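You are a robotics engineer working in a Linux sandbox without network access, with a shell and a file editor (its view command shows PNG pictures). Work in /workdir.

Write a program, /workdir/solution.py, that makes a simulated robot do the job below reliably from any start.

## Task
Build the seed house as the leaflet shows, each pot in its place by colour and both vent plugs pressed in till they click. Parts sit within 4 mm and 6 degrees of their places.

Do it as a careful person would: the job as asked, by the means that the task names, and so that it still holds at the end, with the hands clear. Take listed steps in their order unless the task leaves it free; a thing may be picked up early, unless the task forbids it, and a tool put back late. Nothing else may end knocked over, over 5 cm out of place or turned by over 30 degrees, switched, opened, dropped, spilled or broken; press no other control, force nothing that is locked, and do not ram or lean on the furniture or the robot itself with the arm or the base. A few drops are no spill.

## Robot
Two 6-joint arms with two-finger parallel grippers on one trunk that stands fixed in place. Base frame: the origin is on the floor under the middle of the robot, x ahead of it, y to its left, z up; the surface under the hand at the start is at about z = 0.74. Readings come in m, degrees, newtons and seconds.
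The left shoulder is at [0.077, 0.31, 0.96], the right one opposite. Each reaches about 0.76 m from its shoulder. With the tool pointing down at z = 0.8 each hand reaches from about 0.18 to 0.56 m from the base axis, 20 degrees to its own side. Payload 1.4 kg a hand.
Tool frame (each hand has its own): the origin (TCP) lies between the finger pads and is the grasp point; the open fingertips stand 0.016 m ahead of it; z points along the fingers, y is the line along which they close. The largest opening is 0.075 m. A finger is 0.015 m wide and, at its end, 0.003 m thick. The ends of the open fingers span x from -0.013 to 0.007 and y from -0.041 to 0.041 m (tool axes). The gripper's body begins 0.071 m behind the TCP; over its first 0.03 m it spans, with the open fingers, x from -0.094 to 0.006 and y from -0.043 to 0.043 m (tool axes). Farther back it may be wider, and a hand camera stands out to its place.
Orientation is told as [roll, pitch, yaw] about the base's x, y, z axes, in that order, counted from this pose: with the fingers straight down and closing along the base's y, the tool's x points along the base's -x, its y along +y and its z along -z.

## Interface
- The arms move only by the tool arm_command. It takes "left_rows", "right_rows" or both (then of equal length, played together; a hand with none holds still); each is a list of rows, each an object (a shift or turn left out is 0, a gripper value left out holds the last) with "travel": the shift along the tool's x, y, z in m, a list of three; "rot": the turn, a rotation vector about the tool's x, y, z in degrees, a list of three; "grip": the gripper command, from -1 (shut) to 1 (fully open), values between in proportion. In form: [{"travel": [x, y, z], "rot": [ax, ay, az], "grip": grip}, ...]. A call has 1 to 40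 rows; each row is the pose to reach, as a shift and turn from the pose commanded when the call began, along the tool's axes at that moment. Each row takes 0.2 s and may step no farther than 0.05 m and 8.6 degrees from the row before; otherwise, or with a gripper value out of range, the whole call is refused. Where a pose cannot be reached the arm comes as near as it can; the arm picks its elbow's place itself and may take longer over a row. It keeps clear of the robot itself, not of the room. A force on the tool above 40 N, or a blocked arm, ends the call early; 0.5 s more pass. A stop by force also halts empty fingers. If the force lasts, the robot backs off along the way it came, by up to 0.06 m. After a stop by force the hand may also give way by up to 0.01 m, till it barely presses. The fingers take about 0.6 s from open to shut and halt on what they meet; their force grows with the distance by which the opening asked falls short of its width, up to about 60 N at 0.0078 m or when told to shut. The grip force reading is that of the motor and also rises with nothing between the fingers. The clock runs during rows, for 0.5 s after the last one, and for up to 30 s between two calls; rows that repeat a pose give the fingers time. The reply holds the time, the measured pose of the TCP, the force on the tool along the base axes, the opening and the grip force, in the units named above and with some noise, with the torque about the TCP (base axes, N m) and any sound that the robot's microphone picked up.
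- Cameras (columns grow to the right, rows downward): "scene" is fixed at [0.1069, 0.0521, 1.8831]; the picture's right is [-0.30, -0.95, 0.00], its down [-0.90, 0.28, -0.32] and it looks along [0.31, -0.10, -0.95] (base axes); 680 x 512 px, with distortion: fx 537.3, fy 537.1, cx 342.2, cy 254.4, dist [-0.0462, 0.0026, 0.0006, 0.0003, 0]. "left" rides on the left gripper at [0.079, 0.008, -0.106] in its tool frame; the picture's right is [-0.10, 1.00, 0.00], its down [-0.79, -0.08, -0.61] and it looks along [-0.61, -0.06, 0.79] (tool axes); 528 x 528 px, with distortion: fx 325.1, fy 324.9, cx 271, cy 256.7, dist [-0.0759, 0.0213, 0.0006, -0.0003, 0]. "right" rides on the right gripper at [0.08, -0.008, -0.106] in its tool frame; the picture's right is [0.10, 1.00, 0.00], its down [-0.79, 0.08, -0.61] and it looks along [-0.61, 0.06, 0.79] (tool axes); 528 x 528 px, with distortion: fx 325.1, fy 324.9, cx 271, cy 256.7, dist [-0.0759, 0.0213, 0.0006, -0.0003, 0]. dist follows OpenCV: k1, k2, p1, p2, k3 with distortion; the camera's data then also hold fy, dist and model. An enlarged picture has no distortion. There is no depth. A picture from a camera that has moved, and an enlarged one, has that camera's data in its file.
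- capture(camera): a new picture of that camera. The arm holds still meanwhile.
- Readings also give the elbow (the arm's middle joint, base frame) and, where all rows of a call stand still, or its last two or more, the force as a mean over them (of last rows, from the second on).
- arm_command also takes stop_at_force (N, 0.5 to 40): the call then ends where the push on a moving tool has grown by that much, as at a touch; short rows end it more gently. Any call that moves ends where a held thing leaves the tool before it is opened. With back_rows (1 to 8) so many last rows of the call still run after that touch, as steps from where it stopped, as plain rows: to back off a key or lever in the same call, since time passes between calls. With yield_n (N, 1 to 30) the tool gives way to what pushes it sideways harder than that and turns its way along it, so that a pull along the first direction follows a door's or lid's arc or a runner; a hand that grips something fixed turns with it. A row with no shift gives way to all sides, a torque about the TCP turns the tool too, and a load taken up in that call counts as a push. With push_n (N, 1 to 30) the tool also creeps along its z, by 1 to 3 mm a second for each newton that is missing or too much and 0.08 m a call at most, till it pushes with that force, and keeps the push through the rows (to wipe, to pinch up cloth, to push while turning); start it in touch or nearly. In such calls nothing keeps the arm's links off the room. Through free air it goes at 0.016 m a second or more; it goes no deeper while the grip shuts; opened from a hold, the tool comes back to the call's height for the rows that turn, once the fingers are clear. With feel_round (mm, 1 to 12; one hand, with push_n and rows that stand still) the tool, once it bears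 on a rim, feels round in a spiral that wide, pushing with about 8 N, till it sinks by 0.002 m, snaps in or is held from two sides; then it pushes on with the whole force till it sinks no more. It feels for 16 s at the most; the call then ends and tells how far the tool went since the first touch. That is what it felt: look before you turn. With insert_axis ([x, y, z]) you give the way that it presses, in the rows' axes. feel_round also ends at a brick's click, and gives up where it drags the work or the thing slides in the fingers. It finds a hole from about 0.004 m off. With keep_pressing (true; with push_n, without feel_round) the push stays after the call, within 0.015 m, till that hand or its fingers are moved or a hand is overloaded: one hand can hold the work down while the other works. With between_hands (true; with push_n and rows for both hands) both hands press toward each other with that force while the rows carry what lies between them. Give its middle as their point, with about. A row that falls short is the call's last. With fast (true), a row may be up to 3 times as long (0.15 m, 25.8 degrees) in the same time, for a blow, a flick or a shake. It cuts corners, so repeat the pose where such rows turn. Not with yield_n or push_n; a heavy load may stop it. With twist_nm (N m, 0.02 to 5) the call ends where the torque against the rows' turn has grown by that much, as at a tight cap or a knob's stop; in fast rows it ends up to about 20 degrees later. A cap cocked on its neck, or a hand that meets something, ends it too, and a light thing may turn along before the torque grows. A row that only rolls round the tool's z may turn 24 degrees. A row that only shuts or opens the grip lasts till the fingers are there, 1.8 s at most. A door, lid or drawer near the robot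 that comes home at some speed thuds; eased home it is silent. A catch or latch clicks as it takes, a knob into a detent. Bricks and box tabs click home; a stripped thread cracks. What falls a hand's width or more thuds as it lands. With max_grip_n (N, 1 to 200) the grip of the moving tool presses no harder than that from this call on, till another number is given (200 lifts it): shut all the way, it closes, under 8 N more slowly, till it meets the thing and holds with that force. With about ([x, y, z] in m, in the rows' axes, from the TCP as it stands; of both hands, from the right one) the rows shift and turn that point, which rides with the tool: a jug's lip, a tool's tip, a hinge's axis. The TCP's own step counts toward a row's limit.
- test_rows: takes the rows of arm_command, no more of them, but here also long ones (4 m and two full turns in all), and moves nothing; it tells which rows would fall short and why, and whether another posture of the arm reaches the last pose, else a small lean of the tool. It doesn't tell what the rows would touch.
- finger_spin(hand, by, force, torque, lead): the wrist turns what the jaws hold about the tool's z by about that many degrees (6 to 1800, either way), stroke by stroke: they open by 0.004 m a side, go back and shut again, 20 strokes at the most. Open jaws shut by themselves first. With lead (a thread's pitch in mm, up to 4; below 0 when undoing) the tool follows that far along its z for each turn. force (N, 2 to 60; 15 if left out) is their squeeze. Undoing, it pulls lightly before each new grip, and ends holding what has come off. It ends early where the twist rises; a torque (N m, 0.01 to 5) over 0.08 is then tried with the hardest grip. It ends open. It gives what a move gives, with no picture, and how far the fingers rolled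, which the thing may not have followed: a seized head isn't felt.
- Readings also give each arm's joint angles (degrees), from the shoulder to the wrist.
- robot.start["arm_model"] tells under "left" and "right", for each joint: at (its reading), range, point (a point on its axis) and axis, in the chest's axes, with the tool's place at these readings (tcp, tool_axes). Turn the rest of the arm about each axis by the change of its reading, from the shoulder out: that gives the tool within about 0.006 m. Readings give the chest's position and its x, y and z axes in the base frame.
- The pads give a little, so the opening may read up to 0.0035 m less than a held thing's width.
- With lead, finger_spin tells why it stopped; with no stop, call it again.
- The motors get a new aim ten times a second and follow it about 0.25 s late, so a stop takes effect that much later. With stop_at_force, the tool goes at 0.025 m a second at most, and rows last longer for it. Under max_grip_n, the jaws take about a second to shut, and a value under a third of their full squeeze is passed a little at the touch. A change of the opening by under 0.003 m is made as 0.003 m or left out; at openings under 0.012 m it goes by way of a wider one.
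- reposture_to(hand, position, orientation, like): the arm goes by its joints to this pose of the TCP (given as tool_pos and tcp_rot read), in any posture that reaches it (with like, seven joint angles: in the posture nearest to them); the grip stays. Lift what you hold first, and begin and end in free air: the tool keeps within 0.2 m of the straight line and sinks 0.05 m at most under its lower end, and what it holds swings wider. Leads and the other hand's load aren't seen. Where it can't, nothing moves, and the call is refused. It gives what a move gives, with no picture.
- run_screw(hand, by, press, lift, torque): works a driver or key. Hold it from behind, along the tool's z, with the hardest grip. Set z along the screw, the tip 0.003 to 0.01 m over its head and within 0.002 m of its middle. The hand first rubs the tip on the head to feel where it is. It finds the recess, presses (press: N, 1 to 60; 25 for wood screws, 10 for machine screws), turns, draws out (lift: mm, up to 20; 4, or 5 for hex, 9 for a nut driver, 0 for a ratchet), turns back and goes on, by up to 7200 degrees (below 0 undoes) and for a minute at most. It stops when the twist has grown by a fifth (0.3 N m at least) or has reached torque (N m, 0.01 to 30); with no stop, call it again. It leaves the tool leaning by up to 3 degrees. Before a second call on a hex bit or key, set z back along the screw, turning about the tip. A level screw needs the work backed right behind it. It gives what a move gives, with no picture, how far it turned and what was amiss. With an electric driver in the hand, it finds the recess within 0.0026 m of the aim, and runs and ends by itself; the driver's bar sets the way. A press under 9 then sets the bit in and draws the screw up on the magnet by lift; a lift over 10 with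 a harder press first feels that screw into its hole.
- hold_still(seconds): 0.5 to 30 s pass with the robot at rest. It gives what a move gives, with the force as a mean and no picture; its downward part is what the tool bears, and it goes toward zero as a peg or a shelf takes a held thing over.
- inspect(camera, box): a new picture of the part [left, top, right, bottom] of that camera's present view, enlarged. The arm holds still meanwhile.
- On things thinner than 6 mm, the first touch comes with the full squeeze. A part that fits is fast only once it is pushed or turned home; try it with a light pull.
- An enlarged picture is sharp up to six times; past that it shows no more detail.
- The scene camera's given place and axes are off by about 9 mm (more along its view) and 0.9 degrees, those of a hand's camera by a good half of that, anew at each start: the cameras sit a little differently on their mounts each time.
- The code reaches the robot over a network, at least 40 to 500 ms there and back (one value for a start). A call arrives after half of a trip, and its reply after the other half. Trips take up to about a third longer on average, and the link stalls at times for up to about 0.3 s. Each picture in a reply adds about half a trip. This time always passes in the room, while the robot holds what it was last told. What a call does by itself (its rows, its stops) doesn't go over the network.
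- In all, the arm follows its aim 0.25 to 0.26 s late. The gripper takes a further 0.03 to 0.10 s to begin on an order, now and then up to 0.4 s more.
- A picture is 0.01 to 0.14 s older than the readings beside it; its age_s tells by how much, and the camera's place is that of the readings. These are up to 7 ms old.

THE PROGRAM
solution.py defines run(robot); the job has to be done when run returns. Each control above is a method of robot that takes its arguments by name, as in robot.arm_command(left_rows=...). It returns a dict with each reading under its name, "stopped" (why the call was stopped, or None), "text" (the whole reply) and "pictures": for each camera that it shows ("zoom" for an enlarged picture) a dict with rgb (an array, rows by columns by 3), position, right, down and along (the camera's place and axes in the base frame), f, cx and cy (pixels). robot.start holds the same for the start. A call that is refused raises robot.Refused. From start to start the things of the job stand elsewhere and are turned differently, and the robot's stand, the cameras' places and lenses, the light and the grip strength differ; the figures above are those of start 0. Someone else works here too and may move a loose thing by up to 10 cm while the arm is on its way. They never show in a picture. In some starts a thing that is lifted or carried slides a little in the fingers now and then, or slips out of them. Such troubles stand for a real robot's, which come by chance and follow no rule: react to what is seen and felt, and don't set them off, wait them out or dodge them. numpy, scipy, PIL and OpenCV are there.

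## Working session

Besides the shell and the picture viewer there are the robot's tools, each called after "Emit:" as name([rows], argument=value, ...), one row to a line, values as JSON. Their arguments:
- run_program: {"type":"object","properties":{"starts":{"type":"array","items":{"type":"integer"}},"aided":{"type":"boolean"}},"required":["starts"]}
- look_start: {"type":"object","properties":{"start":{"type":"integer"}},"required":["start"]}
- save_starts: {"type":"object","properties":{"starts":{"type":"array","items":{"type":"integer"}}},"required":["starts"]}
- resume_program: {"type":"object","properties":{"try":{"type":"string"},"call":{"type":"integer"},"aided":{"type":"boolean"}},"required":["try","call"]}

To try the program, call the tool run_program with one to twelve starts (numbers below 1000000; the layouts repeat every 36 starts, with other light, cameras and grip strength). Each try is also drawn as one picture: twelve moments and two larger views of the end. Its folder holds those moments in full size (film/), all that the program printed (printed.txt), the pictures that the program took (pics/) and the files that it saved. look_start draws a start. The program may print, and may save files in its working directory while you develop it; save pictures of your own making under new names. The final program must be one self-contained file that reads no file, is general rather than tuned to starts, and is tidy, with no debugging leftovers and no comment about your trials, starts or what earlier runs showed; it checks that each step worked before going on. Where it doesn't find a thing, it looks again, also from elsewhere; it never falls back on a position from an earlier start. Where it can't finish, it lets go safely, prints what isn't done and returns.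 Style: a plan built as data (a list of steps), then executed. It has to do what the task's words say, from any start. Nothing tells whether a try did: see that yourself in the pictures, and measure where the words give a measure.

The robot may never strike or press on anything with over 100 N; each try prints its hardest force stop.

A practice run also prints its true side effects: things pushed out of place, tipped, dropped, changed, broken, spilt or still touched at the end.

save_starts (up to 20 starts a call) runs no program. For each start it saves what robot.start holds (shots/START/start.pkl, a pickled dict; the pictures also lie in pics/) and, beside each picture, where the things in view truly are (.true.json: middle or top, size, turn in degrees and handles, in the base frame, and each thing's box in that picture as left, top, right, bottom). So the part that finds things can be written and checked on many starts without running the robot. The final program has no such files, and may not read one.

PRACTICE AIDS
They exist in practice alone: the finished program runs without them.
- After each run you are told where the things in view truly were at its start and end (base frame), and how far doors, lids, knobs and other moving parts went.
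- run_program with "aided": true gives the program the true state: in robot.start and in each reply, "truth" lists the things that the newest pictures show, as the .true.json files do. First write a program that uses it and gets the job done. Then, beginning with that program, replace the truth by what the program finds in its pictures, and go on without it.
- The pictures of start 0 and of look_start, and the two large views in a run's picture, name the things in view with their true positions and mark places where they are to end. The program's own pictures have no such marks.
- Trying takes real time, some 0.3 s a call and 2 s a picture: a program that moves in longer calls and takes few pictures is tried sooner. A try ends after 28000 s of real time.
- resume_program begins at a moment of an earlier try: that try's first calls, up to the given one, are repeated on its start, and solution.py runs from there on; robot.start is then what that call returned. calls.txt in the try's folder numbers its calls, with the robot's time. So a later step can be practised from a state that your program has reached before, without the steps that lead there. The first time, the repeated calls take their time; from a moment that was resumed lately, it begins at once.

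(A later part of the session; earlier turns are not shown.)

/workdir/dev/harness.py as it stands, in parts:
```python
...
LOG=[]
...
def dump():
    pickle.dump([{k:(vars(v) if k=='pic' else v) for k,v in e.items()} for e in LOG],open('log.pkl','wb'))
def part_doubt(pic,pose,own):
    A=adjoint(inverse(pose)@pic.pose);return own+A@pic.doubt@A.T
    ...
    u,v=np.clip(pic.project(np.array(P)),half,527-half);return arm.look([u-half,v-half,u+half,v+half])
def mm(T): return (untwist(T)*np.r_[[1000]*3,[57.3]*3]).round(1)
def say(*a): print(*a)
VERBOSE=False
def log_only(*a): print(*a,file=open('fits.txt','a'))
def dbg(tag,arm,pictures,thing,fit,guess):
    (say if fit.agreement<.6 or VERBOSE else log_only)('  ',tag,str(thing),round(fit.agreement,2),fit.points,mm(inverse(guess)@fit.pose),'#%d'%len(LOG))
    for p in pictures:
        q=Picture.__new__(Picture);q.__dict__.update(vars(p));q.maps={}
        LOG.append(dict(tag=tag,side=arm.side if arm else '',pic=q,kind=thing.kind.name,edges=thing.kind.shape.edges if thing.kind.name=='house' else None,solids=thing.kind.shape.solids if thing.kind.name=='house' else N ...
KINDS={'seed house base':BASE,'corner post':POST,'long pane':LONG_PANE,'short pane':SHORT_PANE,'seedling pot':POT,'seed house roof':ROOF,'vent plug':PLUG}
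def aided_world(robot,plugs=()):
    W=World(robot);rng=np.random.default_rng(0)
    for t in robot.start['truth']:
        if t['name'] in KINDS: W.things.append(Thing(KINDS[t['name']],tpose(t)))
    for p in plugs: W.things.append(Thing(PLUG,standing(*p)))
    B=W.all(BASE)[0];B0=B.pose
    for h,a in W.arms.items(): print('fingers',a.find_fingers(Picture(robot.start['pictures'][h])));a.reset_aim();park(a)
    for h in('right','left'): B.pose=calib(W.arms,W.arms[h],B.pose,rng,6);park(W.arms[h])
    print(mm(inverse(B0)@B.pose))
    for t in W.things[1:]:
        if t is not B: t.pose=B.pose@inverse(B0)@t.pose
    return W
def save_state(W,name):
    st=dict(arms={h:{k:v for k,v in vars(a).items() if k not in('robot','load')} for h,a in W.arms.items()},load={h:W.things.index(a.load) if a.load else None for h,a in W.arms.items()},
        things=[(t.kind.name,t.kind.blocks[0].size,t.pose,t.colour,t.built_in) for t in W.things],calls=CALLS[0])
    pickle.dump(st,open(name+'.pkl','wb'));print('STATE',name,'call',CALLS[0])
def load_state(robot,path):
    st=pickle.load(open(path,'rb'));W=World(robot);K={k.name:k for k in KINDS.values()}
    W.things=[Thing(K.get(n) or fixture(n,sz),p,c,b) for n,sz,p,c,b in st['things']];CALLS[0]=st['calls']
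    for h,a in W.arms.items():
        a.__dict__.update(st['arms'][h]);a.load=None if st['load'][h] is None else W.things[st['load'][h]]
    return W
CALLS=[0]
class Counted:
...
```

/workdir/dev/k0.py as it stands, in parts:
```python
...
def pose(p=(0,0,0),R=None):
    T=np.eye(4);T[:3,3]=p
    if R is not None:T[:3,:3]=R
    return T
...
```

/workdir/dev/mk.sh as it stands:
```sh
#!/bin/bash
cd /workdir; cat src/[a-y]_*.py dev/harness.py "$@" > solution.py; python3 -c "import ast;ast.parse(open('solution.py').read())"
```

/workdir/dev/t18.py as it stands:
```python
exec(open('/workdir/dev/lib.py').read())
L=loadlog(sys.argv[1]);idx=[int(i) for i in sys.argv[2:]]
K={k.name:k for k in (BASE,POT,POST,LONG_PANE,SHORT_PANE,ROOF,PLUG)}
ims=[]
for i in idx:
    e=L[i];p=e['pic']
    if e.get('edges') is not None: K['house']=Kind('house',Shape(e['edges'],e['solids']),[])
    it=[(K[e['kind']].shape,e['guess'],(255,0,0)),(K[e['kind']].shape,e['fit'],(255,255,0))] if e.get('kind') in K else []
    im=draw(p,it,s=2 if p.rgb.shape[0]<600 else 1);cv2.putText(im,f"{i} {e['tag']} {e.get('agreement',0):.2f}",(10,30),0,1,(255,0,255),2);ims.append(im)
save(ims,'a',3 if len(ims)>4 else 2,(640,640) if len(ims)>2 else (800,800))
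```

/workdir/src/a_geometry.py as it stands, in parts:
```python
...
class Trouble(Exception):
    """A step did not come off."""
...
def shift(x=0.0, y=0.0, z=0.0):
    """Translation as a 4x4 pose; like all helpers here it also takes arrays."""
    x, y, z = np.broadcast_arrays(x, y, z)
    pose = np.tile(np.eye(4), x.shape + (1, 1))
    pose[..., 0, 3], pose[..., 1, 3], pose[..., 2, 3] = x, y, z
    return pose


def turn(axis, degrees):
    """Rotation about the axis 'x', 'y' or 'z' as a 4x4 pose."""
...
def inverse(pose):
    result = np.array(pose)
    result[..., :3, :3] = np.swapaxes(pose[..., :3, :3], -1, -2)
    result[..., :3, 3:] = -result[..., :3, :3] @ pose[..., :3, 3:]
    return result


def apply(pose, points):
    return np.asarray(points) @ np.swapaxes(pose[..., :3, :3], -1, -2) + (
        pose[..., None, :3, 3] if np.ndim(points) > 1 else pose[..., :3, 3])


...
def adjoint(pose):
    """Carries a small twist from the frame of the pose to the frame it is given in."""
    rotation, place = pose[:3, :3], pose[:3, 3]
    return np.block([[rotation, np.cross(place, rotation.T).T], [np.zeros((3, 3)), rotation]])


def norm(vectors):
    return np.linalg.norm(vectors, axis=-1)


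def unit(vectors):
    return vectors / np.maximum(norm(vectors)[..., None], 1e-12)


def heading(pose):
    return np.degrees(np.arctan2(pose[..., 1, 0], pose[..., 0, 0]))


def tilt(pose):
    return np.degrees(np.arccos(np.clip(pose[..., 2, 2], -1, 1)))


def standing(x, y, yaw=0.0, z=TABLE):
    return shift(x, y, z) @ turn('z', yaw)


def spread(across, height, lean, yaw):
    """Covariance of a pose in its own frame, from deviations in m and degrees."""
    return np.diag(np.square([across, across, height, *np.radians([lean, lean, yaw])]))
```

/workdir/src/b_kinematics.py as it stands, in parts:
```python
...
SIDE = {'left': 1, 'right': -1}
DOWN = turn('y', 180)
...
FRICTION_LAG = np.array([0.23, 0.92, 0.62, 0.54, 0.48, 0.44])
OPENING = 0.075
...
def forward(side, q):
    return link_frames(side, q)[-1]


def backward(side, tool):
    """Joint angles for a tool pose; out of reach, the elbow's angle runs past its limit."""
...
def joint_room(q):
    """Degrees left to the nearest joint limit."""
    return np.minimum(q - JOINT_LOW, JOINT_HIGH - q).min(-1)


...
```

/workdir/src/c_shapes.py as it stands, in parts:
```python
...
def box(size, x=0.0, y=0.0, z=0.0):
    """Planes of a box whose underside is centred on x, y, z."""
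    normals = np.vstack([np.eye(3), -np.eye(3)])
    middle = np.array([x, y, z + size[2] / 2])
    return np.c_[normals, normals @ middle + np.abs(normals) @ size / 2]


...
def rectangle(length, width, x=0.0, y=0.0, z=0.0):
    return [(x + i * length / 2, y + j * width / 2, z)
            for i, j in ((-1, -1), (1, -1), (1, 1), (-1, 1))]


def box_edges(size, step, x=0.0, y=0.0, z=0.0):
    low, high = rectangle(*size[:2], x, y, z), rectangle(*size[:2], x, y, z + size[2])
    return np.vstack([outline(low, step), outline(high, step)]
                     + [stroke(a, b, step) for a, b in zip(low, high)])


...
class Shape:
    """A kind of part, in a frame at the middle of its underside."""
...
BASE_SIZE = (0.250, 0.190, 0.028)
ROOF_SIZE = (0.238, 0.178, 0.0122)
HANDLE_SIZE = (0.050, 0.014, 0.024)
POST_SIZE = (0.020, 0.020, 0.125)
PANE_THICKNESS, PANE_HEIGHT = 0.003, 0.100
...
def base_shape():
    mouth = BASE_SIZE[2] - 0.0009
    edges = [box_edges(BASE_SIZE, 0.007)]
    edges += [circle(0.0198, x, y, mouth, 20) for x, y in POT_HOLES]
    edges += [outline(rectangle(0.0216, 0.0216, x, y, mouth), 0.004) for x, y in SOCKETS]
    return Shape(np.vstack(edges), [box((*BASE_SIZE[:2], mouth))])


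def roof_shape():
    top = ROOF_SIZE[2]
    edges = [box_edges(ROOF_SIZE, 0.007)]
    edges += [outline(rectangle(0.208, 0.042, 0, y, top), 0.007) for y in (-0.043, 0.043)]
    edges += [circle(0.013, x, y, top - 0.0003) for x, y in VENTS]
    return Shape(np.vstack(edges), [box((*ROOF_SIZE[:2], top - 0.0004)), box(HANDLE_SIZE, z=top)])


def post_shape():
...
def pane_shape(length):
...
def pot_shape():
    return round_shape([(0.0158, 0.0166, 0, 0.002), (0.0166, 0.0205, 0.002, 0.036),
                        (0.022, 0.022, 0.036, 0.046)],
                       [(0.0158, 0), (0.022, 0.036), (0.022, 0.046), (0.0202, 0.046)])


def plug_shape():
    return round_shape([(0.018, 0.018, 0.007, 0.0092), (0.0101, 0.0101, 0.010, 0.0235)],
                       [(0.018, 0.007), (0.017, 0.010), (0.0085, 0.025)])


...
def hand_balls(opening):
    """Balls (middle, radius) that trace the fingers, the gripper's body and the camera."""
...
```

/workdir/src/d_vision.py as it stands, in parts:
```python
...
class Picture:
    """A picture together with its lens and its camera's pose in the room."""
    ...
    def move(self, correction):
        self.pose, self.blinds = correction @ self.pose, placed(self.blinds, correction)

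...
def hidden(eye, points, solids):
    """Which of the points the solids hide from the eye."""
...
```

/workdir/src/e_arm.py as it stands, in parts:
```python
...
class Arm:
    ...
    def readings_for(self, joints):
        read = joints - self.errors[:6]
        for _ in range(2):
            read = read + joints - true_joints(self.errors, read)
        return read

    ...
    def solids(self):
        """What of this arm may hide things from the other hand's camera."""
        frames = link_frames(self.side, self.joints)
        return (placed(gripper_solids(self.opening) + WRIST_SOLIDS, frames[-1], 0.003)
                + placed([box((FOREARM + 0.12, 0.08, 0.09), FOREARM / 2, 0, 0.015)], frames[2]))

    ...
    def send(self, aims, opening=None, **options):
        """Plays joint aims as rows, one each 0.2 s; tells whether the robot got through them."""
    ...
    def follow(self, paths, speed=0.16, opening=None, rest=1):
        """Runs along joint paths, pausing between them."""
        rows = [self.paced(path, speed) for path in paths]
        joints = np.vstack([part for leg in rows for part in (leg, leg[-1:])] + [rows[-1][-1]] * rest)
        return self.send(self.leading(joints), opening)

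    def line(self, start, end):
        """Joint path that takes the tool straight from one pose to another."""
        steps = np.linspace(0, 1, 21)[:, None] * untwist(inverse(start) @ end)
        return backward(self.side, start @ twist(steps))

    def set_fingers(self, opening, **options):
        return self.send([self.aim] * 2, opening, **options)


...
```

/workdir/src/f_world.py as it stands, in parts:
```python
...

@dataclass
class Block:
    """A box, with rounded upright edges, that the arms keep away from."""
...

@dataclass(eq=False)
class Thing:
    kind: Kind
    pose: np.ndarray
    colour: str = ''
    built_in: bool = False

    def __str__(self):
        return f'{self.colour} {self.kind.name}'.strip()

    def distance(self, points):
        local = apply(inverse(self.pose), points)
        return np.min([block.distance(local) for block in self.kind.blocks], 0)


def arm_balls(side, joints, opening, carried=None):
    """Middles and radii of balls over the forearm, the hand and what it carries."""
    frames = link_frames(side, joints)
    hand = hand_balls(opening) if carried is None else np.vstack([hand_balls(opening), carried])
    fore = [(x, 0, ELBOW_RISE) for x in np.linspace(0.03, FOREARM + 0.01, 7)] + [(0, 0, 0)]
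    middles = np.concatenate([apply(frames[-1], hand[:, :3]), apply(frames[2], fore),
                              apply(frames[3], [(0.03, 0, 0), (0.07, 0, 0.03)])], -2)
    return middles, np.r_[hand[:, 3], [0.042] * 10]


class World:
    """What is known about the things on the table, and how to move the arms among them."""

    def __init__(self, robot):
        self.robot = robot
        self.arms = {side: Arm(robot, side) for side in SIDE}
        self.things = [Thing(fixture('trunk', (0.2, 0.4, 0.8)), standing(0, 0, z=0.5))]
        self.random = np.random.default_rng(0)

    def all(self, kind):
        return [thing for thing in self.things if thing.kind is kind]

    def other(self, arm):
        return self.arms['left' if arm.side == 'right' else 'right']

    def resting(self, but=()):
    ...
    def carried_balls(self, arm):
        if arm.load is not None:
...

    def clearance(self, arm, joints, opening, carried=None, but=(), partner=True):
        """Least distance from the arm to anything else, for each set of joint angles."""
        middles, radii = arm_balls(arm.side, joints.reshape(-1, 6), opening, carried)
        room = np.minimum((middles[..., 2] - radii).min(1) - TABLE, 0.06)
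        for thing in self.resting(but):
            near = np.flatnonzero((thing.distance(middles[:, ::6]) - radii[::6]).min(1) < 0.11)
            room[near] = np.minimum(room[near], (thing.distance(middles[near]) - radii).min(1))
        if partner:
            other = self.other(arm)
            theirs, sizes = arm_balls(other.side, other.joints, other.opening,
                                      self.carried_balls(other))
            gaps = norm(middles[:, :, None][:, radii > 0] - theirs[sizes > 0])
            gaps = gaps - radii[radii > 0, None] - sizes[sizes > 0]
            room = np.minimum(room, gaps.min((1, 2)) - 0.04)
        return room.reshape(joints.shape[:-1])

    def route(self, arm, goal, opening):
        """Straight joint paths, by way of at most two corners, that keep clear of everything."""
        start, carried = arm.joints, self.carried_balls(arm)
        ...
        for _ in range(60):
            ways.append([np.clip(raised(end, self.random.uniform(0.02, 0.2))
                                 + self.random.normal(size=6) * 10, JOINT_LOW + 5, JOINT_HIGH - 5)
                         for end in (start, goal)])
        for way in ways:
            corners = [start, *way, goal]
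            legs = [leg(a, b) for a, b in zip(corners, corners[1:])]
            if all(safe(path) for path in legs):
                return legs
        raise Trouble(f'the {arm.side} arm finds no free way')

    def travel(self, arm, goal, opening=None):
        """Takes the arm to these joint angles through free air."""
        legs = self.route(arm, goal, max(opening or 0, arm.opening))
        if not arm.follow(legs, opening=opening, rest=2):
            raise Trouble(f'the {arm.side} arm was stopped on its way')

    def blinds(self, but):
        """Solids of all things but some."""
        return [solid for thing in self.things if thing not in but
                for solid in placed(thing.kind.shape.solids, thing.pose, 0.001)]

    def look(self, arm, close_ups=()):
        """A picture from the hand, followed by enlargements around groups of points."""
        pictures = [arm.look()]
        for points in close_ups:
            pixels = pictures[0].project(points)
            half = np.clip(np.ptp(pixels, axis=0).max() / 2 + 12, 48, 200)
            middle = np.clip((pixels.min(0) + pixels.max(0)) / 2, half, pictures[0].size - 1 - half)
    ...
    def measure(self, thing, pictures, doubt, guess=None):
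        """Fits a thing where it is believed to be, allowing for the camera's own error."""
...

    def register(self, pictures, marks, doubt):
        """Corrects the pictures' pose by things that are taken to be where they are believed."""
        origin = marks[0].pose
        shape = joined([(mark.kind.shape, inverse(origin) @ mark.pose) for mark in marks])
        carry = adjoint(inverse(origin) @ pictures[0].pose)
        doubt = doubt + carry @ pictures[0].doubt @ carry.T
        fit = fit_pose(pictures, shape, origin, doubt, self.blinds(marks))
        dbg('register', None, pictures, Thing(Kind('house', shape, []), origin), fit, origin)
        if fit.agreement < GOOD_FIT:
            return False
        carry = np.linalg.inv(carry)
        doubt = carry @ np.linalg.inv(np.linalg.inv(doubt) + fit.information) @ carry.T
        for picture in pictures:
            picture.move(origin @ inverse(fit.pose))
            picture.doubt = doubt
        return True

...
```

```bash
cd /workdir && cp -r src src_old && python3 - <<'E'
p='src/f_world.py';s=open(p).read()
a=s.index("@dataclass\nclass Kind:");b=s.index("def arm_balls(")
new='''@dataclass(eq=False)
class Kind:
    name: str
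    shape: Shape
    blocks: list
    turns: int = 1        # it looks the same after a full turn divided by this
    width: float = 0.0    # between the fingers that hold it
    opening: float = 0.0  # of the fingers that come to it or leave it
    depth: float = 0.0    # how far it sinks into its place
    play: tuple = ()      # how closely it is lined up for that: along, across (m), yaw (degrees)
    grips: np.ndarray = field(default_factory=lambda: np.zeros((0, 4, 4)))

    @property
    def round(self):
        return self.turns > 4

    def alike(self, pose):
        """All poses in which the part would look as it does in this one."""
        return pose @ turn('z', np.arange(self.turns) * 360 / self.turns)

    def balls(self):
        return np.vstack([block.balls() for block in self.blocks])

    def gripped_at(self, points, leans):
        """Adds the grips at these points, leaning along the fingers' faces, that fit the part."""
        grips = np.array([shift(*point) @ turn('y', -lean) @ DOWN for point in points for lean in leans])
        balls = hand_balls(self.opening)
        room = np.min([block.distance(apply(grips, balls[:, :3])) - balls[:, 3]
                       for block in self.blocks], (0, 2))
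        self.grips = np.concatenate([self.grips, grips[room > 0.0015]])
        return self


def pane_kind(name, length):
    offsets = np.arange(-3, 4) * (length / 2 - 0.045) / 3
    kind = Kind(name, pane_shape(length), [Block((length, PANE_THICKNESS, PANE_HEIGHT))], 2,
                PANE_THICKNESS, 0.022, 0.1017, (0.002, 0.0007, 0.05 / length))
    return kind.gripped_at([(x, 0, PANE_HEIGHT - 0.012) for x in offsets], range(-30, 46, 5))


def fixture(name, size):
    return Kind(name, Shape(box_edges(size, 0.007), [box(size)]), [Block(size)])


BASE = Kind('base', base_shape(), [Block(BASE_SIZE)], 2, 0.028, 0.046)
BASE.grips = np.array([web @ turn('y', -lean) @ DOWN for lean in range(0, 41, 5) for web in (
    standing(0, 0, 0, 0.033), standing(0.032, 0.032, 90, 0.033), standing(-0.032, -0.032, 90, 0.033))])
POT = Kind('pot', pot_shape(), [Block((0.044, 0.044, 0.046), 0, 0.022)], 24, 0.042, 0.062, 0.018,
           (0.002, 0.002, 90)).gripped_at([(0, 0, 0.039)], range(-10, 61, 5))
POST = Kind('post', post_shape(), [Block(POST_SIZE)], 4, 0.0195, 0.040, 0.0223, (0.001, 0.001, 1.5)
            ).gripped_at([(0, 0, 0.105)], range(-20, 51, 5))
LONG_PANE, SHORT_PANE = pane_kind('long pane', 0.198), pane_kind('short pane', 0.138)
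ROOF = Kind('roof', roof_shape(), [Block(ROOF_SIZE), Block(HANDLE_SIZE, ROOF_SIZE[2])], 2, 0.0136,
            0.040, 0.008, (0.001, 0.001, 0.4)).gripped_at([(0, 0, 0.0315)], range(-20, 46, 5))
PLUG = Kind('plug', plug_shape(), [Block((0.036, 0.036, 0.010), 0, 0.018),
                                   Block((0.020, 0.020, 0.015), 0.010, 0.010)], 24, 0.020, 0.038,
            0.007, (0.001, 0.001, 90)).gripped_at([(0, 0, 0.029)], range(-10, 21, 5)
                                                  ).gripped_at([(-0.006, 0, 0.0275)], range(25, 51, 5))
GOOD_FIT = 0.5


@dataclass(eq=False)
class Thing:
    kind: Kind
    pose: np.ndarray
    colour: str = ''
    built_in: bool = False

    def __str__(self):
        return f'{self.colour} {self.kind.name}'.strip()

    def distance(self, points):
        local = apply(inverse(self.pose), points)
        return np.min([block.distance(local) for block in self.kind.blocks], 0)


'''
s=s[:a]+new+s[b:]
s=s.replace("""        self.things = [Thing(fixture('trunk', (0.2, 0.4, 0.8)), standing(0, 0, z=0.5))]
""","""        self.things = [Thing(fixture('platform', (0.27, 0.87, 0.08)), shift(0.025, 0, 0.8)),
                       Thing(fixture('mast', (0.08, 0.08, 0.7)), shift(-0.04, 0, 0.88))]
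        self.base = None
""")
a=s.index("    def register(");
s=s[:a]+'''    def register(self, pictures, doubt):
        """Corrects the pictures' pose by the base, which is taken to be where it is believed."""
        fit = self.measure(self.base, pictures, doubt)
        if fit.agreement < GOOD_FIT:
            raise Trouble('the base is not where it was')
        carry = adjoint(inverse(pictures[0].pose) @ self.base.pose)
        doubt = carry @ np.linalg.inv(fit.information + 1e4 * np.eye(6)) @ carry.T
        for picture in pictures:
            picture.move(self.base.pose @ inverse(fit.pose))
            picture.doubt = doubt

    def move_house(self, pose):
        """Notes a new place of the base and of all that is built on it."""
        change = standing(*pose[:2, 3], heading(pose)) @ inverse(self.base.pose)
        for thing in self.things:
            if thing is self.base or thing.built_in:
                thing.pose = change @ thing.pose

    def viewpoints(self, arm, points, near, far):
        """Joint angles from which the hand's camera has all these points above its fingers."""
        around, down, spin, sideways, upward, distance = self.random.uniform(
            [0, 5, 0, -15, -30, near], [360, 70, 360, 15, -5, far], (20000, 6)).T
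        cameras = (shift(*points.mean(0)) @ turn('z', around) @ turn('y', 180 + down)
                   @ shift(z=-distance) @ turn('z', spin) @ turn('x', upward) @ turn('y', sideways))
        local = apply(inverse(cameras), points)
        right, below = local[..., 0] / local[..., 2], local[..., 1] / local[..., 2]
        framed = (np.abs(right) < 0.68) & (below > -0.68) & (below < 0.5 * np.abs(right) - 0.16)
        joints = backward(arm.side, cameras[framed.all(1)] @ inverse(arm.mount))
        return joints[joint_room(arm.readings_for(joints)) > 8]

    def go_to_see(self, arm, points, but=(), liking=None, near=0.2, far=0.5, their_path=None):
        """Takes the hand's camera to where it sees the points well, clear of the other arm's path.

        The liking scores joint angles together with the directions in which they look.
        """
        joints, other = self.viewpoints(arm, points, near, far), self.other(arm)
        eyes = (forward(arm.side, joints) @ arm.mount)[:, :3, 3]
        towards = points.mean(0) - eyes
        score = -10 * norm(towards) - np.abs(joints - arm.joints).max(1, initial=0) / 100
        score += liking(joints, unit(towards)) if liking else 0
        order = np.argsort(-score)[:400]
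        order = order[self.clearance(arm, joints[order], arm.opening) > 0.025]
        for theirs in () if their_path is None else their_path:
            order = order[self.arms_gap(arm, joints[order], theirs) > 0.01]
        blinds = self.blinds(but) + other.solids()
        order = sorted(order[:60], key=lambda i: 8 * hidden(eyes[i], points, blinds).mean() - score[i])
        for index in order[:8]:
            legs = self.route(arm, joints[index], arm.opening)
            if legs:
                return self.run_along(arm, legs)
        raise Trouble(f'the {arm.side} arm finds no place to look from')
'''
s=s.replace('''        if partner:
            other = self.other(arm)
            theirs, sizes = arm_balls(other.side, other.joints, other.opening,
                                      self.carried_balls(other))
            gaps = norm(middles[:, :, None][:, radii > 0] - theirs[sizes > 0])
            gaps = gaps - radii[radii > 0, None] - sizes[sizes > 0]
            room = np.minimum(room, gaps.min((1, 2)) - 0.04)
        return room.reshape(joints.shape[:-1])
''','''        if partner:
            room = np.minimum(room, self.arms_gap(arm, joints.reshape(-1, 6), self.other(arm).joints))
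        return room.reshape(joints.shape[:-1])

    def arms_gap(self, arm, joints, their_joints):
        """Distance to the other arm, less a margin for the fingers and for both arms' errors."""
        ours, radii = arm_balls(arm.side, joints, OPENING)
        theirs, sizes = arm_balls(self.other(arm).side, their_joints, OPENING)
        gaps = norm(ours[:, radii > 0, None] - theirs[sizes > 0]) - sizes[sizes > 0]
        return (gaps - radii[radii > 0, None]).min((1, 2)) - 0.035
''')
s=s.replace('''                return legs
        raise Trouble(f'the {arm.side} arm finds no free way')

    def travel(self, arm, goal, opening=None):
        """Takes the arm to these joint angles through free air."""
        legs = self.route(arm, goal, max(opening or 0, arm.opening))
        if not arm.follow(legs, opening=opening, rest=2):
            raise Trouble(f'the {arm.side} arm was stopped on its way')
''','''                return legs
        return None

    def run_along(self, arm, legs, opening=None):
        if not arm.follow(legs, opening=opening, rest=2):
            raise Trouble(f'the {arm.side} arm was stopped on its way')

    def travel(self, arm, goal, opening=None):
        """Takes the arm to these joint angles through free air."""
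        legs = self.route(arm, goal, max(opening or 0, arm.opening))
        if not legs:
            raise Trouble(f'the {arm.side} arm finds no free way')
        self.run_along(arm, legs, opening)

    def park(self, arm):
        """Takes the arm out of the other's way."""
        goal = PARKED * [SIDE[arm.side], 1, 1, 1, 1, 1]
        if np.abs(arm.joints - goal).max() > 8:
            self.travel(arm, goal)
''')
s=s.replace("def arm_balls(","PARKED = np.array([40, -5, 108, 65, 0, 0])\n\n\ndef arm_balls(",1)
open(p,'w').write(s)
E
python3 - <<'E'
exec(open('/workdir/dev/lib.py').read())
T=forward('left',PARKED.astype(float));print(T,backward('left',shift(.25,.47,.97)@turn('z',35)@turn('y',-12)@DOWN))
for k in (BASE,POT,POST,LONG_PANE,SHORT_PANE,ROOF,PLUG): print(k.name,len(k.grips))
E
grep -n "0.033" dev/x*.py | head
```

```text
[[-0.749 -0.643  0.159  0.256]
 [-0.629  0.766  0.134  0.465]
 [-0.208  0.    -0.978  0.982]
 [ 0.     0.     0.     1.   ]] [ 41.602  -5.221 110.955  62.343  -1.37    6.458]
base 27
pot 15
post 15
long pane 106
short pane 111
roof 14
plug 13
```

```bash
cd /workdir && cat > src/h_skills.py <<'E'
# ---------------------------------------------------------------- taking and placing

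BACK_OFF = 0.045
ON_TABLE = spread(0.003, 0.0007, 0.3, 1.5)
IN_FINGERS = spread(0.002, 0.002, 1.5, 1.5)
PANES = (LONG_PANE, SHORT_PANE)
SHOULDER = np.eye(6)[1]


def raised(pose, height):
    return shift(z=height) @ pose


def backed(tool, distance=BACK_OFF):
    return tool @ shift(z=-distance)


def see(world, thing, pictures, doubt=ON_TABLE):
    """Measures a thing anew; tells whether it is there."""
    fit = world.measure(thing, pictures, doubt)
    if fit.agreement >= GOOD_FIT:
        thing.pose = fit.pose
    return fit.agreement >= GOOD_FIT


def see_load(world, arm, pictures):
    """Measures, with the hand's own camera, how the load lies in the fingers."""
    thing = arm.load
    doubt = IN_FINGERS * np.outer(*[[1, 1, 1, 1, 1, not thing.kind.round]] * 2)
    fit = fit_pose(pictures, thing.kind.shape, thing.pose, doubt, world.blinds([thing]))
    if fit.agreement >= GOOD_FIT:
        thing.pose, arm.in_hand = fit.pose, inverse(arm.tool) @ fit.pose


def close_on(world, arm, thing, grip):
    """Comes to the thing, looks at it from near by and shuts the fingers on it."""
    kind = thing.kind
    world.travel(arm, backward(arm.side, backed(thing.pose @ grip)), kind.opening)
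    if not see(world, thing, world.look(arm)):
        raise Trouble(f'the {thing} is not where it was')
    tool = thing.pose @ grip
    arm.follow([arm.line(arm.tool, backed(tool, 0.03)), arm.line(backed(tool, 0.03), tool)], 0.05)
    arm.set_fingers(0)
    arm.load, arm.in_hand = thing, inverse(arm.tool) @ thing.pose
    arm.in_hand[1, 3] = inverse(grip)[1, 3]


def take(world, arm, thing, grip, lift):
    close_on(world, arm, thing, grip)
    arm.follow([arm.line(arm.tool, raised(arm.tool, lift))], 0.06, rest=2)
    if thing.kind not in PANES:
        see_load(world, arm, world.look(arm))


def let_go(arm):
    thing = arm.load
    thing.pose = arm.tool @ arm.in_hand
    arm.set_fingers(thing.kind.opening)
    arm.load = None
    arm.follow([arm.line(arm.tool, backed(arm.tool))], 0.06, rest=2)


def shoulder_turn(arm, joints, height):
    """How far the shoulder alone has to turn to bring the load to this height."""
    levels = (forward(arm.side, np.array([joints, joints + SHOULDER])) @ arm.in_hand)[:, 2, 3]
    return (height - levels[0]) / (levels[1] - levels[0])


def miss(arm, joints, mouth):
    """By how many times its play the load would miss the mouth if the shoulder lowered it."""
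    joints = joints + SHOULDER * shoulder_turn(arm, joints, mouth[2, 3])
    off = inverse(mouth) @ forward(arm.side, joints) @ arm.in_hand
    return np.r_[off[:2, 3], heading(off)] / arm.load.kind.play


def line_up(arm, mouth):
    """Trims single joints, while friction holds the others, till the load hovers over the mouth."""
    extra = np.zeros(6)
    for count in range(16):
        left = miss(arm, arm.joints, mouth)
        effects = 100 * (np.array([miss(arm, arm.joints + nudge, mouth) for nudge in 0.01 * np.eye(6)]) - left)
        level = abs((arm.tool @ arm.in_hand)[2, 3] - mouth[2, 3] - 0.007) < 0.002
        if level and norm(left) < 0.8 + count / 20:
            return
        step = np.zeros(6)
        for _ in range(2):
            if norm(left) > 0.6:
                steps = -(effects @ left) / (norm(effects) ** 2 + 0.5)
                joint = 2 + np.argmin(norm(left + steps[:, None] * effects)[2:])
                step[joint], left = step[joint] + steps[joint], left + steps[joint] * effects[joint]
        step = np.clip(step, -2, 2)
        step[1] = shoulder_turn(arm, arm.joints + step, mouth[2, 3] + 0.007)
        step[1] *= abs(step[1]) > 0.25
        before = arm.read
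        arm.send([before + step + np.sign(step) * (0.8 * FRICTION_LAG + extra)] * 2)
        extra += 0.6 * np.clip(np.sign(step) * (before + step - arm.read), -0.3, 0.3)


def hover(arm, mouth):
    """Brings the load to where the shoulder alone would lower it into the mouth."""
    joints = backward(arm.side, mouth @ inverse(arm.in_hand))
    joints += SHOULDER * shoulder_turn(arm, joints, mouth[2, 3] + 0.011)
    arm.follow([np.linspace(arm.joints, joints, 5)], 0.04)
    line_up(arm, mouth)


def dip(arm, height):
    """Lowers the load by the shoulder, leaning a little against the elbow's wish to follow."""
    angle = shoulder_turn(arm, arm.joints, height) + FRICTION_LAG[1]
    arm.send([arm.read + [0, angle, -0.25, 0, 0, 0]] * 2)


def post_watcher(world, arm, seat):
    """The other hand's view of a pane and of the two loose posts whose grooves take it."""
    pane, eye = arm.load, world.other(arm)
    ends = np.outer([-0.5, 0.5], [pane.kind.blocks[0].size[0], 0, 0])
    tops = apply(raised(seat, pane.kind.depth), ends)
    posts = [min(world.all(POST), key=lambda post: post.distance(top)) for top in tops]
    station(world, eye, seat, np.vstack([tops + [0, 0, z] for z in (-0.1, 0, 0, 0.08)]), posts,
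            lambda _, towards: -8 * np.abs(np.abs(towards @ seat[:3, 1]) - 0.3))

    def observe(doubt):
        pictures = world.look(eye, tops[:, None])
        world.register(pictures, ON_TABLE)
        if not see(world, pane, pictures, doubt):
            raise Trouble(f'the {pane} is not to be seen')
        arm.in_hand = inverse(arm.tool) @ pane.pose
        fits = [world.measure(post, [pictures[0], zoom], spread(0.0004, 0.0002, 1.2, 1))
                for post, zoom in zip(posts, pictures[1:])]
        heads = np.array([apply(inverse(seat) @ fit.pose, [0, 0, POST_SIZE[2]]) for fit in fits])
        along, across, height = (apply(inverse(seat) @ pane.pose, ends) - heads).T
        inside = (np.abs(along).max() < 0.0092 and np.ptp(along) < 0.017
                  and np.abs(across).max() < 0.0014 and height.max() < -0.003)
        yaw = np.degrees(np.arctan2(*(heads[1] - heads[0])[1::-1]))
        return seat @ standing(*heads.mean(0)[:2], yaw, pane.kind.depth), inside
    return observe


def corner_heights(thing, mouth):
    return apply(inverse(mouth) @ thing.pose, rectangle(*thing.kind.blocks[0].size[:2]))[:, 2]


def roof_watcher(world, arm, seat):
    """The other hand's view of the roof over the house."""
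    roof, eye, mouth = arm.load, world.other(arm), raised(seat, ROOF.depth)
    points = np.vstack([apply(mouth, rectangle(*ROOF_SIZE[:2])),
                        apply(world.base.pose, rectangle(*BASE_SIZE[:2], z=BASE_SIZE[2]))])
    station(world, eye, seat, points, [world.base], lambda _, towards: -6 * np.abs(towards[:, 2] + 0.6))

    def observe(doubt):
        pictures = world.look(eye, [points])
        world.register(pictures, ON_TABLE)
        if not see(world, roof, pictures, doubt):
            raise Trouble('the roof is not to be seen')
        arm.in_hand = inverse(arm.tool) @ roof.pose
        return mouth, corner_heights(roof, mouth).max() < -0.003
    return observe


def own_watcher(world, arm, seat):
    """The hand's own view of a small load and of the hole for it."""
    thing = arm.load
    host = world.all(ROOF)[0] if thing.kind is PLUG else world.base
    place = inverse(host.pose) @ raised(seat, thing.kind.depth)

    def observe(_):
        pictures = world.look(arm)
        see_load(world, arm, pictures)
        fit = world.measure(host, pictures, ON_TABLE)
        if fit.agreement < GOOD_FIT:
            raise Trouble(f'the {host} is not where it was')
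        mouth = fit.pose @ place
        return mouth, (inverse(mouth) @ thing.pose)[2, 3] < -0.0025
    return observe


def station(world, eye, seat, points, but, liking):
    """Places the free hand where it sees the points and leaves the other room for its work."""
    arm = world.other(eye)
    tools = raised(seat, np.linspace(0, arm.load.kind.depth + 0.03, 3)) @ inverse(arm.in_hand)
    world.go_to_see(eye, points, [arm.load, *but], liking, their_path=backward(arm.side, tools))


def insert(world, arm, seat):
    """Probes with the load till it is seen to be in the mouth of its place, then lowers it home."""
    thing, kind = arm.load, arm.load.kind
    world.travel(arm, backward(arm.side, raised(seat, kind.depth + 0.02) @ inverse(arm.in_hand)))
    watcher = post_watcher if kind in PANES else roof_watcher if kind is ROOF else own_watcher
    observe = watcher(world, arm, seat)
    mouth, inside = observe(spread(0.004, 0.003, 1.5, 1.5))
    hovering, trims = False, 0
    for _ in range(40):
        if not hovering:
            hover(arm, mouth)
            hovering, trims = True, 0
        elif norm(miss(arm, arm.joints, mouth)) > 1.3 + 0.3 * trims:
            line_up(arm, mouth)
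            trims += 1
        else:
            dip(arm, mouth[2, 3] - 0.0065)
            hovering = False
        mouth, inside = observe(spread(0.001, 0.001, 0.5, 0.5))
        if inside:
            break
    else:
        raise Trouble(f'the {thing} does not go in')
    home = mouth @ shift(z=-kind.depth - 0.001)
    arm.follow([arm.line(arm.tool, home @ inverse(arm.in_hand))], 0.04)
    return observe
E
python3 - <<'E'
p='dev/harness.py';s=open(p).read()
a=s.index("def part_doubt");b=s.index("def mm(T)")
s=s[:a]+s[b:]
a=s.index("VERBOSE=False");b=s.index("KINDS=")
s=s[:a]+'''VERBOSE=False
def log_only(*a): print(*a,file=open('fits.txt','a'))
_fit_pose=fit_pose
def fit_pose(pictures,shape,guess,doubt,blinds=()):
    fit=_fit_pose(pictures,shape,guess,doubt,blinds)
    name=next((v.name for v in globals().values() if isinstance(v,Kind) and v.shape is shape),'?')
    (say if VERBOSE else log_only)('   fit',name,round(fit.agreement,2),fit.points,mm(inverse(guess)@fit.pose),'#%d'%len(LOG),'call',CALLS[0])
    for p in pictures:
        q=Picture.__new__(Picture);q.__dict__.update(vars(p));q.maps={}
        LOG.append(dict(tag=name,pic=q,kind=name,guess=guess,fit=fit.pose,agreement=fit.agreement))
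    return fit
'''+s[b:]
a=s.index("def aided_world");b=s.index("def save_state")
s=s[:a]+s[b:]
s=s.replace("    W.things=[Thing(K.get(n) or fixture(n,sz),p,c,b) for n,sz,p,c,b in st['things']];CALLS[0]=st['calls']","    W.things=[Thing(K.get(n) or fixture(n,sz),p,c,b) for n,sz,p,c,b in st['things']];CALLS[0]=st['calls'];W.base=W.all(BASE)[0]")
s+='''
def traced(name,show):
    f=globals()[name]
    def g(*a,**k):
        r=f(*a,**k);show(r,*a,**k);return r
    globals()[name]=g
def _watch(name):
    f=globals()[name]
    def g(world,arm,seat):
        o=f(world,arm,seat)
        def observe(d):
            old=arm.in_hand;mouth,inside=o(d);say('  obs',mm(inverse(mouth)@arm.load.pose),'new',mm(inverse(old)@arm.in_hand)[:3],'miss',miss(arm,arm.joints,mouth).round(1),'IN' if inside else '',CALLS[0]);return mouth,inside
        return observe
    globals()[name]=g
for n in('post_watcher','roof_watcher','own_watcher'): _watch(n)
traced('dip',lambda r,arm,h:say('  dip',arm.reply[arm.side+'_force']))
'''
open(p,'w').write(s)
E
cat > dev/x10.py <<'E'
def best_turn(W,arm,thing,pose,grip):
    P=thing.kind.alike(pose);q=backward(arm.side,P@grip);sc=joint_room(q).clip(max=15)-abs(q[:,5])*.02-abs(q[:,4])*.03;return P[np.argmax(sc)],q[np.argmax(sc)]
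def run(robot):
    robot=Counted(robot)
    try:
        W=load_state(robot,'/workdir/runs/024_start0/r.pkl');L,R=W.arms['left'],W.arms['right'];B=W.base
        roof=L.load;seat,q=best_turn(W,L,roof,B.pose@shift(z=.1227),inverse(L.in_hand));print(q)
        ob=insert(W,L,seat);ob(IN_FINGERS);print(L.reply['text'][-600:]);let_go(L);W.park(L)
        ps=W.look(R);W.register(ps,ON_TABLE);see(W,roof,ps,IN_FINGERS);print('roof',mm(inverse(seat)@roof.pose));W.park(R);save_state(W,'roof')
        plug=W.all(PLUG)[0]
        for g in PLUG.grips: print(tilt(g@DOWN).round(),best_turn(W,L,plug,plug.pose,g)[1])
        g=next(g for g in PLUG.grips[2:] if best_turn(W,L,plug,plug.pose,g)[1][2]>45);plug.pose=best_turn(W,L,plug,plug.pose,g)[0]
        take(W,L,plug,g,.045);print('w',L.opening,mm(g@L.in_hand))
        seat,q=best_turn(W,L,plug,roof.pose@shift(-.0675,0,.0052),g);print(q,seat[:3,3]);save_state(W,'plug')
        ob=insert(W,L,seat);ob(0);print(L.reply['text'][-600:]);save_state(W,'plugin')
    finally: dump()
E
dev/mk.sh dev/x10.py
```

```text
(no output)
```

Emit:
resume_program(try="024_start0", call=512)

```text
start 0: the program crashed; ended at 943 s after 58 calls; force stops 0; side effects: none; picture: runs/025_start0/film.png
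truly, at the start (base frame, m): seed house base middle [0.5, -0.016, 0.754], turned 17.0 degrees; seedling pot middle [0.279, 0.008, 0.763], turned 113.0 degrees; seedling pot middle [0.476, 0.172, 0.763], turned -38.0 degrees; seedling pot middle [0.371, 0.35, 0.763], turned 139.0 degrees; seedling pot middle [0.503, 0.279, 0.763], turned 78.0 degrees; seedling pot middle [0.402, 0.271, 0.763], turned -133.0 degrees; seedling pot middle [0.312, 0.174, 0.763], turned 158.0 degrees; corner post middle [0.447, -0.399, 0.808], turned -92.0 degrees; corner post middle [0.499, -0.402, 0.808], turned -92.0 degrees; corner post middle [0.395, -0.397, 0.808], turned -92.0 degrees; corner post middle [0.343, -0.395, 0.808], turned -92.0 degrees; long pane middle [0.436, -0.294, 0.796], turned -5.0 degrees; long pane middle [0.439, -0.258, 0.796], turned -5.0 degrees; short pane middle [0.442, -0.223, 0.796], turned -5.0 degrees; short pane middle [0.445, -0.187, 0.796], turned -5.0 degrees; seed house roof middle [0.544, 0.467, 0.758], turned -71.0 degrees
truly, at the end (base frame, m): seed house base middle [0.426, -0.016, 0.754], turned 2.0 degrees; seedling pot middle [0.279, 0.008, 0.763], turned 113.0 degrees; seedling pot middle [0.49, -0.044, 0.773], turned -58.0 degrees; seedling pot middle [0.371, 0.35, 0.763], turned 139.0 degrees; seedling pot middle [0.402, 0.271, 0.763], turned -133.0 degrees; seedling pot middle [0.425, 0.017, 0.773], turned 163.0 degrees; corner post middle [0.528, 0.063, 0.809], turned -88.0 degrees; corner post middle [0.534, -0.086, 0.809], turned -88.0 degrees; corner post middle [0.319, 0.055, 0.808], turned 2.0 degrees; corner post middle [0.324, -0.095, 0.808], turned -88.0 degrees; long pane middle [0.428, -0.091, 0.818], turned 2.0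 degrees; long pane middle [0.423, 0.059, 0.818], turned 2.0 degrees; short pane middle [0.322, -0.019, 0.818], turned 92.0 degrees; short pane middle [0.445, -0.187, 0.796], turned -5.0 degrees; seed house roof middle [0.425, -0.014, 0.881], turned -178.0 degrees; vent plug middle [0.582, 0.169, 0.752], turned -175.0 degrees
.7, 1.0]
  obs [ 2.2  1.6  0.1  0.9 -0.3 -0.3] new [-0.7  0.7  1.8] miss [ 2.2  1.6 -0.6]  531
  obs [0.4 0.1 4.3 0.2 0.1 0. ] new [ 0.4 -0.2 -0.8] miss [ 1.  -0.5  0.1]  544
  dip [-8.6, 8.0, -1.3]
  obs [ 2.   0.8 -0.1  0.3 -0.9  0. ] new [-0.5 -0.2  1.3] miss [2.  0.8 0.1]  547
  obs [0.4 0.5 4.1 1.  0.6 0. ] new [ 1.  -0.3 -1.9] miss [ 1.  -0.   0.1]  557
  dip [-2.5, 2.8, -1.2]
  obs [ 0.6 -0.3 -6.   0.  -0.3  0.1] new [-0.9  0.5  1.2] miss [-0.3  0.6  0.2] IN 560
  obs [ 1.1 -1.1 -6.3  0.1 -0.2  0.1] new [ 0.3 -0.2 -0.3] miss [ 0.2 -0.2  0.2] IN 563
rce: 60.0
left_joint angles: [41.6, 45.3, 0.0, 59.7, 61.9, 100.8, 42.3]
left_elbow: [0.215, 0.1621, 1.1461]
right_tool_pos: [0.347, -0.3052, 1.0164]
right_tcp_rot: [3.8, 71.8, -115.6]
right_force: [-0.5, 0.6, 1.2]
right_mean force: [-0.82, 0.29, 0.78]
right_wrist_torque: [-0.06, 0.02, 0.04]
right_grip_width: 0.022
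right_grip_force: 0.0
right_joint angles: [-37.3, 9.7, 0.0, 123.8, 68.7, 19.7, 65.3]
right_elbow: [0.111, -0.339, 1.22]
left joints allow a turn about the tool's z of: [160.0, -70.0]
chest position: [0.0001, 0.0, 0.9601]
chest axes: [[1.0, 0.0, 0.0], [0.0, 1.0, 0.0], [0.0, 0.0, 1.0]]
roof [ 1.1  1.9  3.3 -0.3 -0.4  0.8]
STATE roof call 568
10.0 [ -6.61  72.24  40.98  65.74  -9.95 -96.05]
5.0 [ -8.12  72.87  38.4   68.08  -4.96 -97.49]
0.0 [-18.97  73.06  36.99  69.95  -0.   101.69]
5.0 [-17.41  75.83  30.68  74.63  -4.87 103.3 ]
10.0 [-15.68  81.93  17.94  85.16  -8.65 120.35]
15.0 [-14.34  68.61  45.14  51.25  -0.34   1.27]
20.0 [-14.3   61.67  59.48  38.85  -0.46   1.27]
25.0 [-14.24  55.42  73.18  26.41  -0.6    1.28]
30.0 [-14.2   51.74  81.95  16.32  -0.73   1.26]
35.0 [-14.16  48.92  89.63   6.46  -0.86   1.23]
40.0 [-14.11  46.88  96.43  -3.29  -0.99   1.18]
45.0 [-14.06  45.6  102.46 -13.05  -1.12   1.12]
50.0 [-14.02  45.1  107.76 -22.85  -1.25   1.05]
Traceback (most recent call last):
  File "solution.py", line 1334, in run
    take(W,L,plug,g,.045);print('w',L.opening,mm(g@L.in_hand))
    ~~~~^^^^^^^^^^^^^^^^^
  File "solution.py", line 1098, in take
    close_on(world, arm, thing, grip)
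    ~~~~~~~~^^^^^^^^^^^^^^^^^^^^^^^^^
  File "solution.py", line 1089, in close_on
    raise Trouble(f'the {thing} is not where it was')
<run_path>.Trouble: the plug is not where it was
```

```bash
cd /workdir && head -12 runs/025_start0/printed.txt; tail -5 runs/025_start0/fits.txt; n=$(tail -1 runs/025_start0/fits.txt | sed 's/.*#\([0-9]*\).*/\1/'); python3 dev/t18.py runs/025_start0 $((n-1)) $n $((n-3)) $((n-4))
```

```text
[-41.43  46.26  59.08  63.32  10.42 -42.1 ]
  obs [ 3.  -1.6 11.  -0.9 -1.3  0.1] new [-0.4  1.  -0.7] miss [ 4.5 -3.   0.3]  516
  obs [-0.1  0.4  5.   0.7  0.9 -0.2] new [-0.3  0.1 -0.5] miss [ 0.6 -0.3 -0.5]  528
  dip [-4.2, 3.7, 1.0]
  obs [ 2.2  1.6  0.1  0.9 -0.3 -0.3] new [-0.7  0.7  1.8] miss [ 2.2  1.6 -0.6]  531
  obs [0.4 0.1 4.3 0.2 0.1 0. ] new [ 0.4 -0.2 -0.8] miss [ 1.  -0.5  0.1]  544
  dip [-8.6, 8.0, -1.3]
  obs [ 2.   0.8 -0.1  0.3 -0.9  0. ] new [-0.5 -0.2  1.3] miss [2.  0.8 0.1]  547
  obs [0.4 0.5 4.1 1.  0.6 0. ] new [ 1.  -0.3 -1.9] miss [ 1.  -0.   0.1]  557
  dip [-2.5, 2.8, -1.2]
  obs [ 0.6 -0.3 -6.   0.  -0.3  0.1] new [-0.9  0.5  1.2] miss [-0.3  0.6  0.2] IN 560
  obs [ 1.1 -1.1 -6.3  0.1 -0.2  0.1] new [ 0.3 -0.2 -0.3] miss [ 0.2 -0.2  0.2] IN 563
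   fit base 0.75 302 [-5.5  0.9  3.5  0.6  0.4  0.1] #28 call 563
   fit roof 0.87 702 [ 0.3 -0.2 -0.3  0.  -0.   0.1] #30 call 563
   fit base 0.76 147 [-4.7  2.6  2.1  0.4  0.2 -0.4] #32 call 567
   fit roof 0.93 378 [-0.   3.   1.5 -0.3 -0.2  0.7] #33 call 567
   fit plug 0.4 75 [-2.6  1.2 -0.4 -0.   0.1 -0. ] #34 call 570
```

View /workdir/pics/a.png

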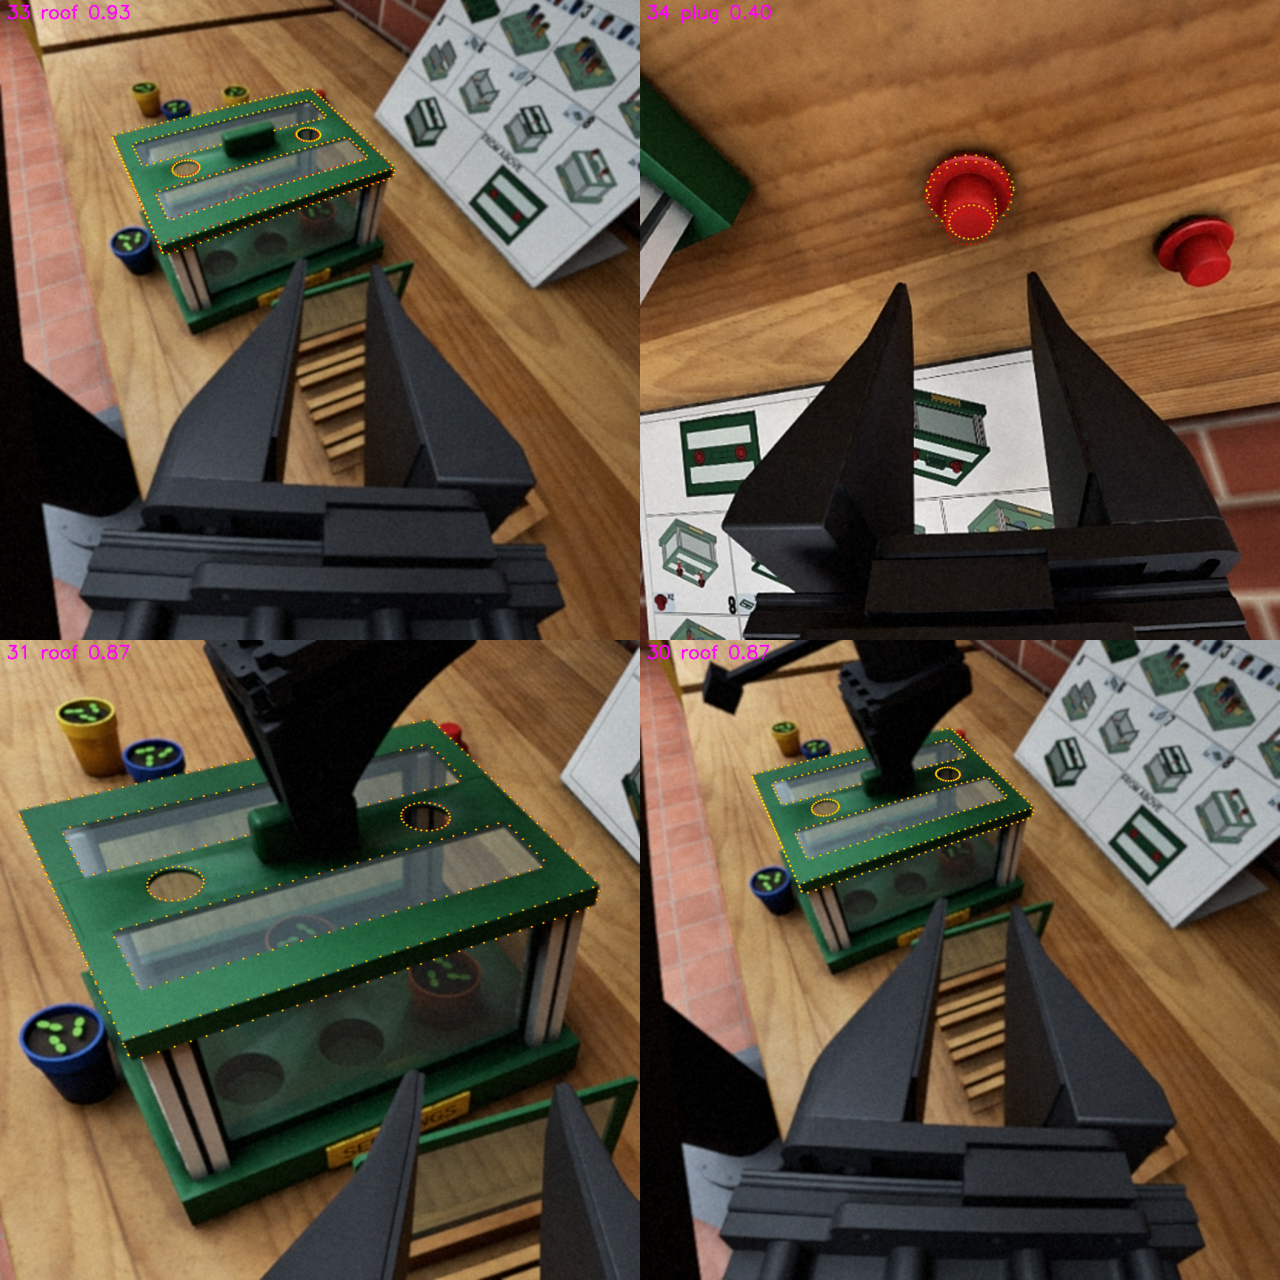

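```bash
cd /workdir && cat > dev/x11.py <<'E'
def run(robot):
    robot=Counted(robot)
    try:
        W=load_state(robot,'/workdir/runs/025_start0/roof.pkl');L,R=W.arms['left'],W.arms['right'];B=W.base
        plug=W.all(PLUG)[0];pts=apply(plug.pose,[(0,0,0),(0,0,.025)])
        for el in (.3,.55,.95):
            W.go_to_see(L,pts,[plug],lambda q,t:-20*abs(t[:,2]+el),.16,.3);ps=W.look(L,[pts]);W.measure(plug,ps,ON_TABLE)
    finally: dump()
E
dev/mk.sh dev/x11.py
```

```text
(no output)
```

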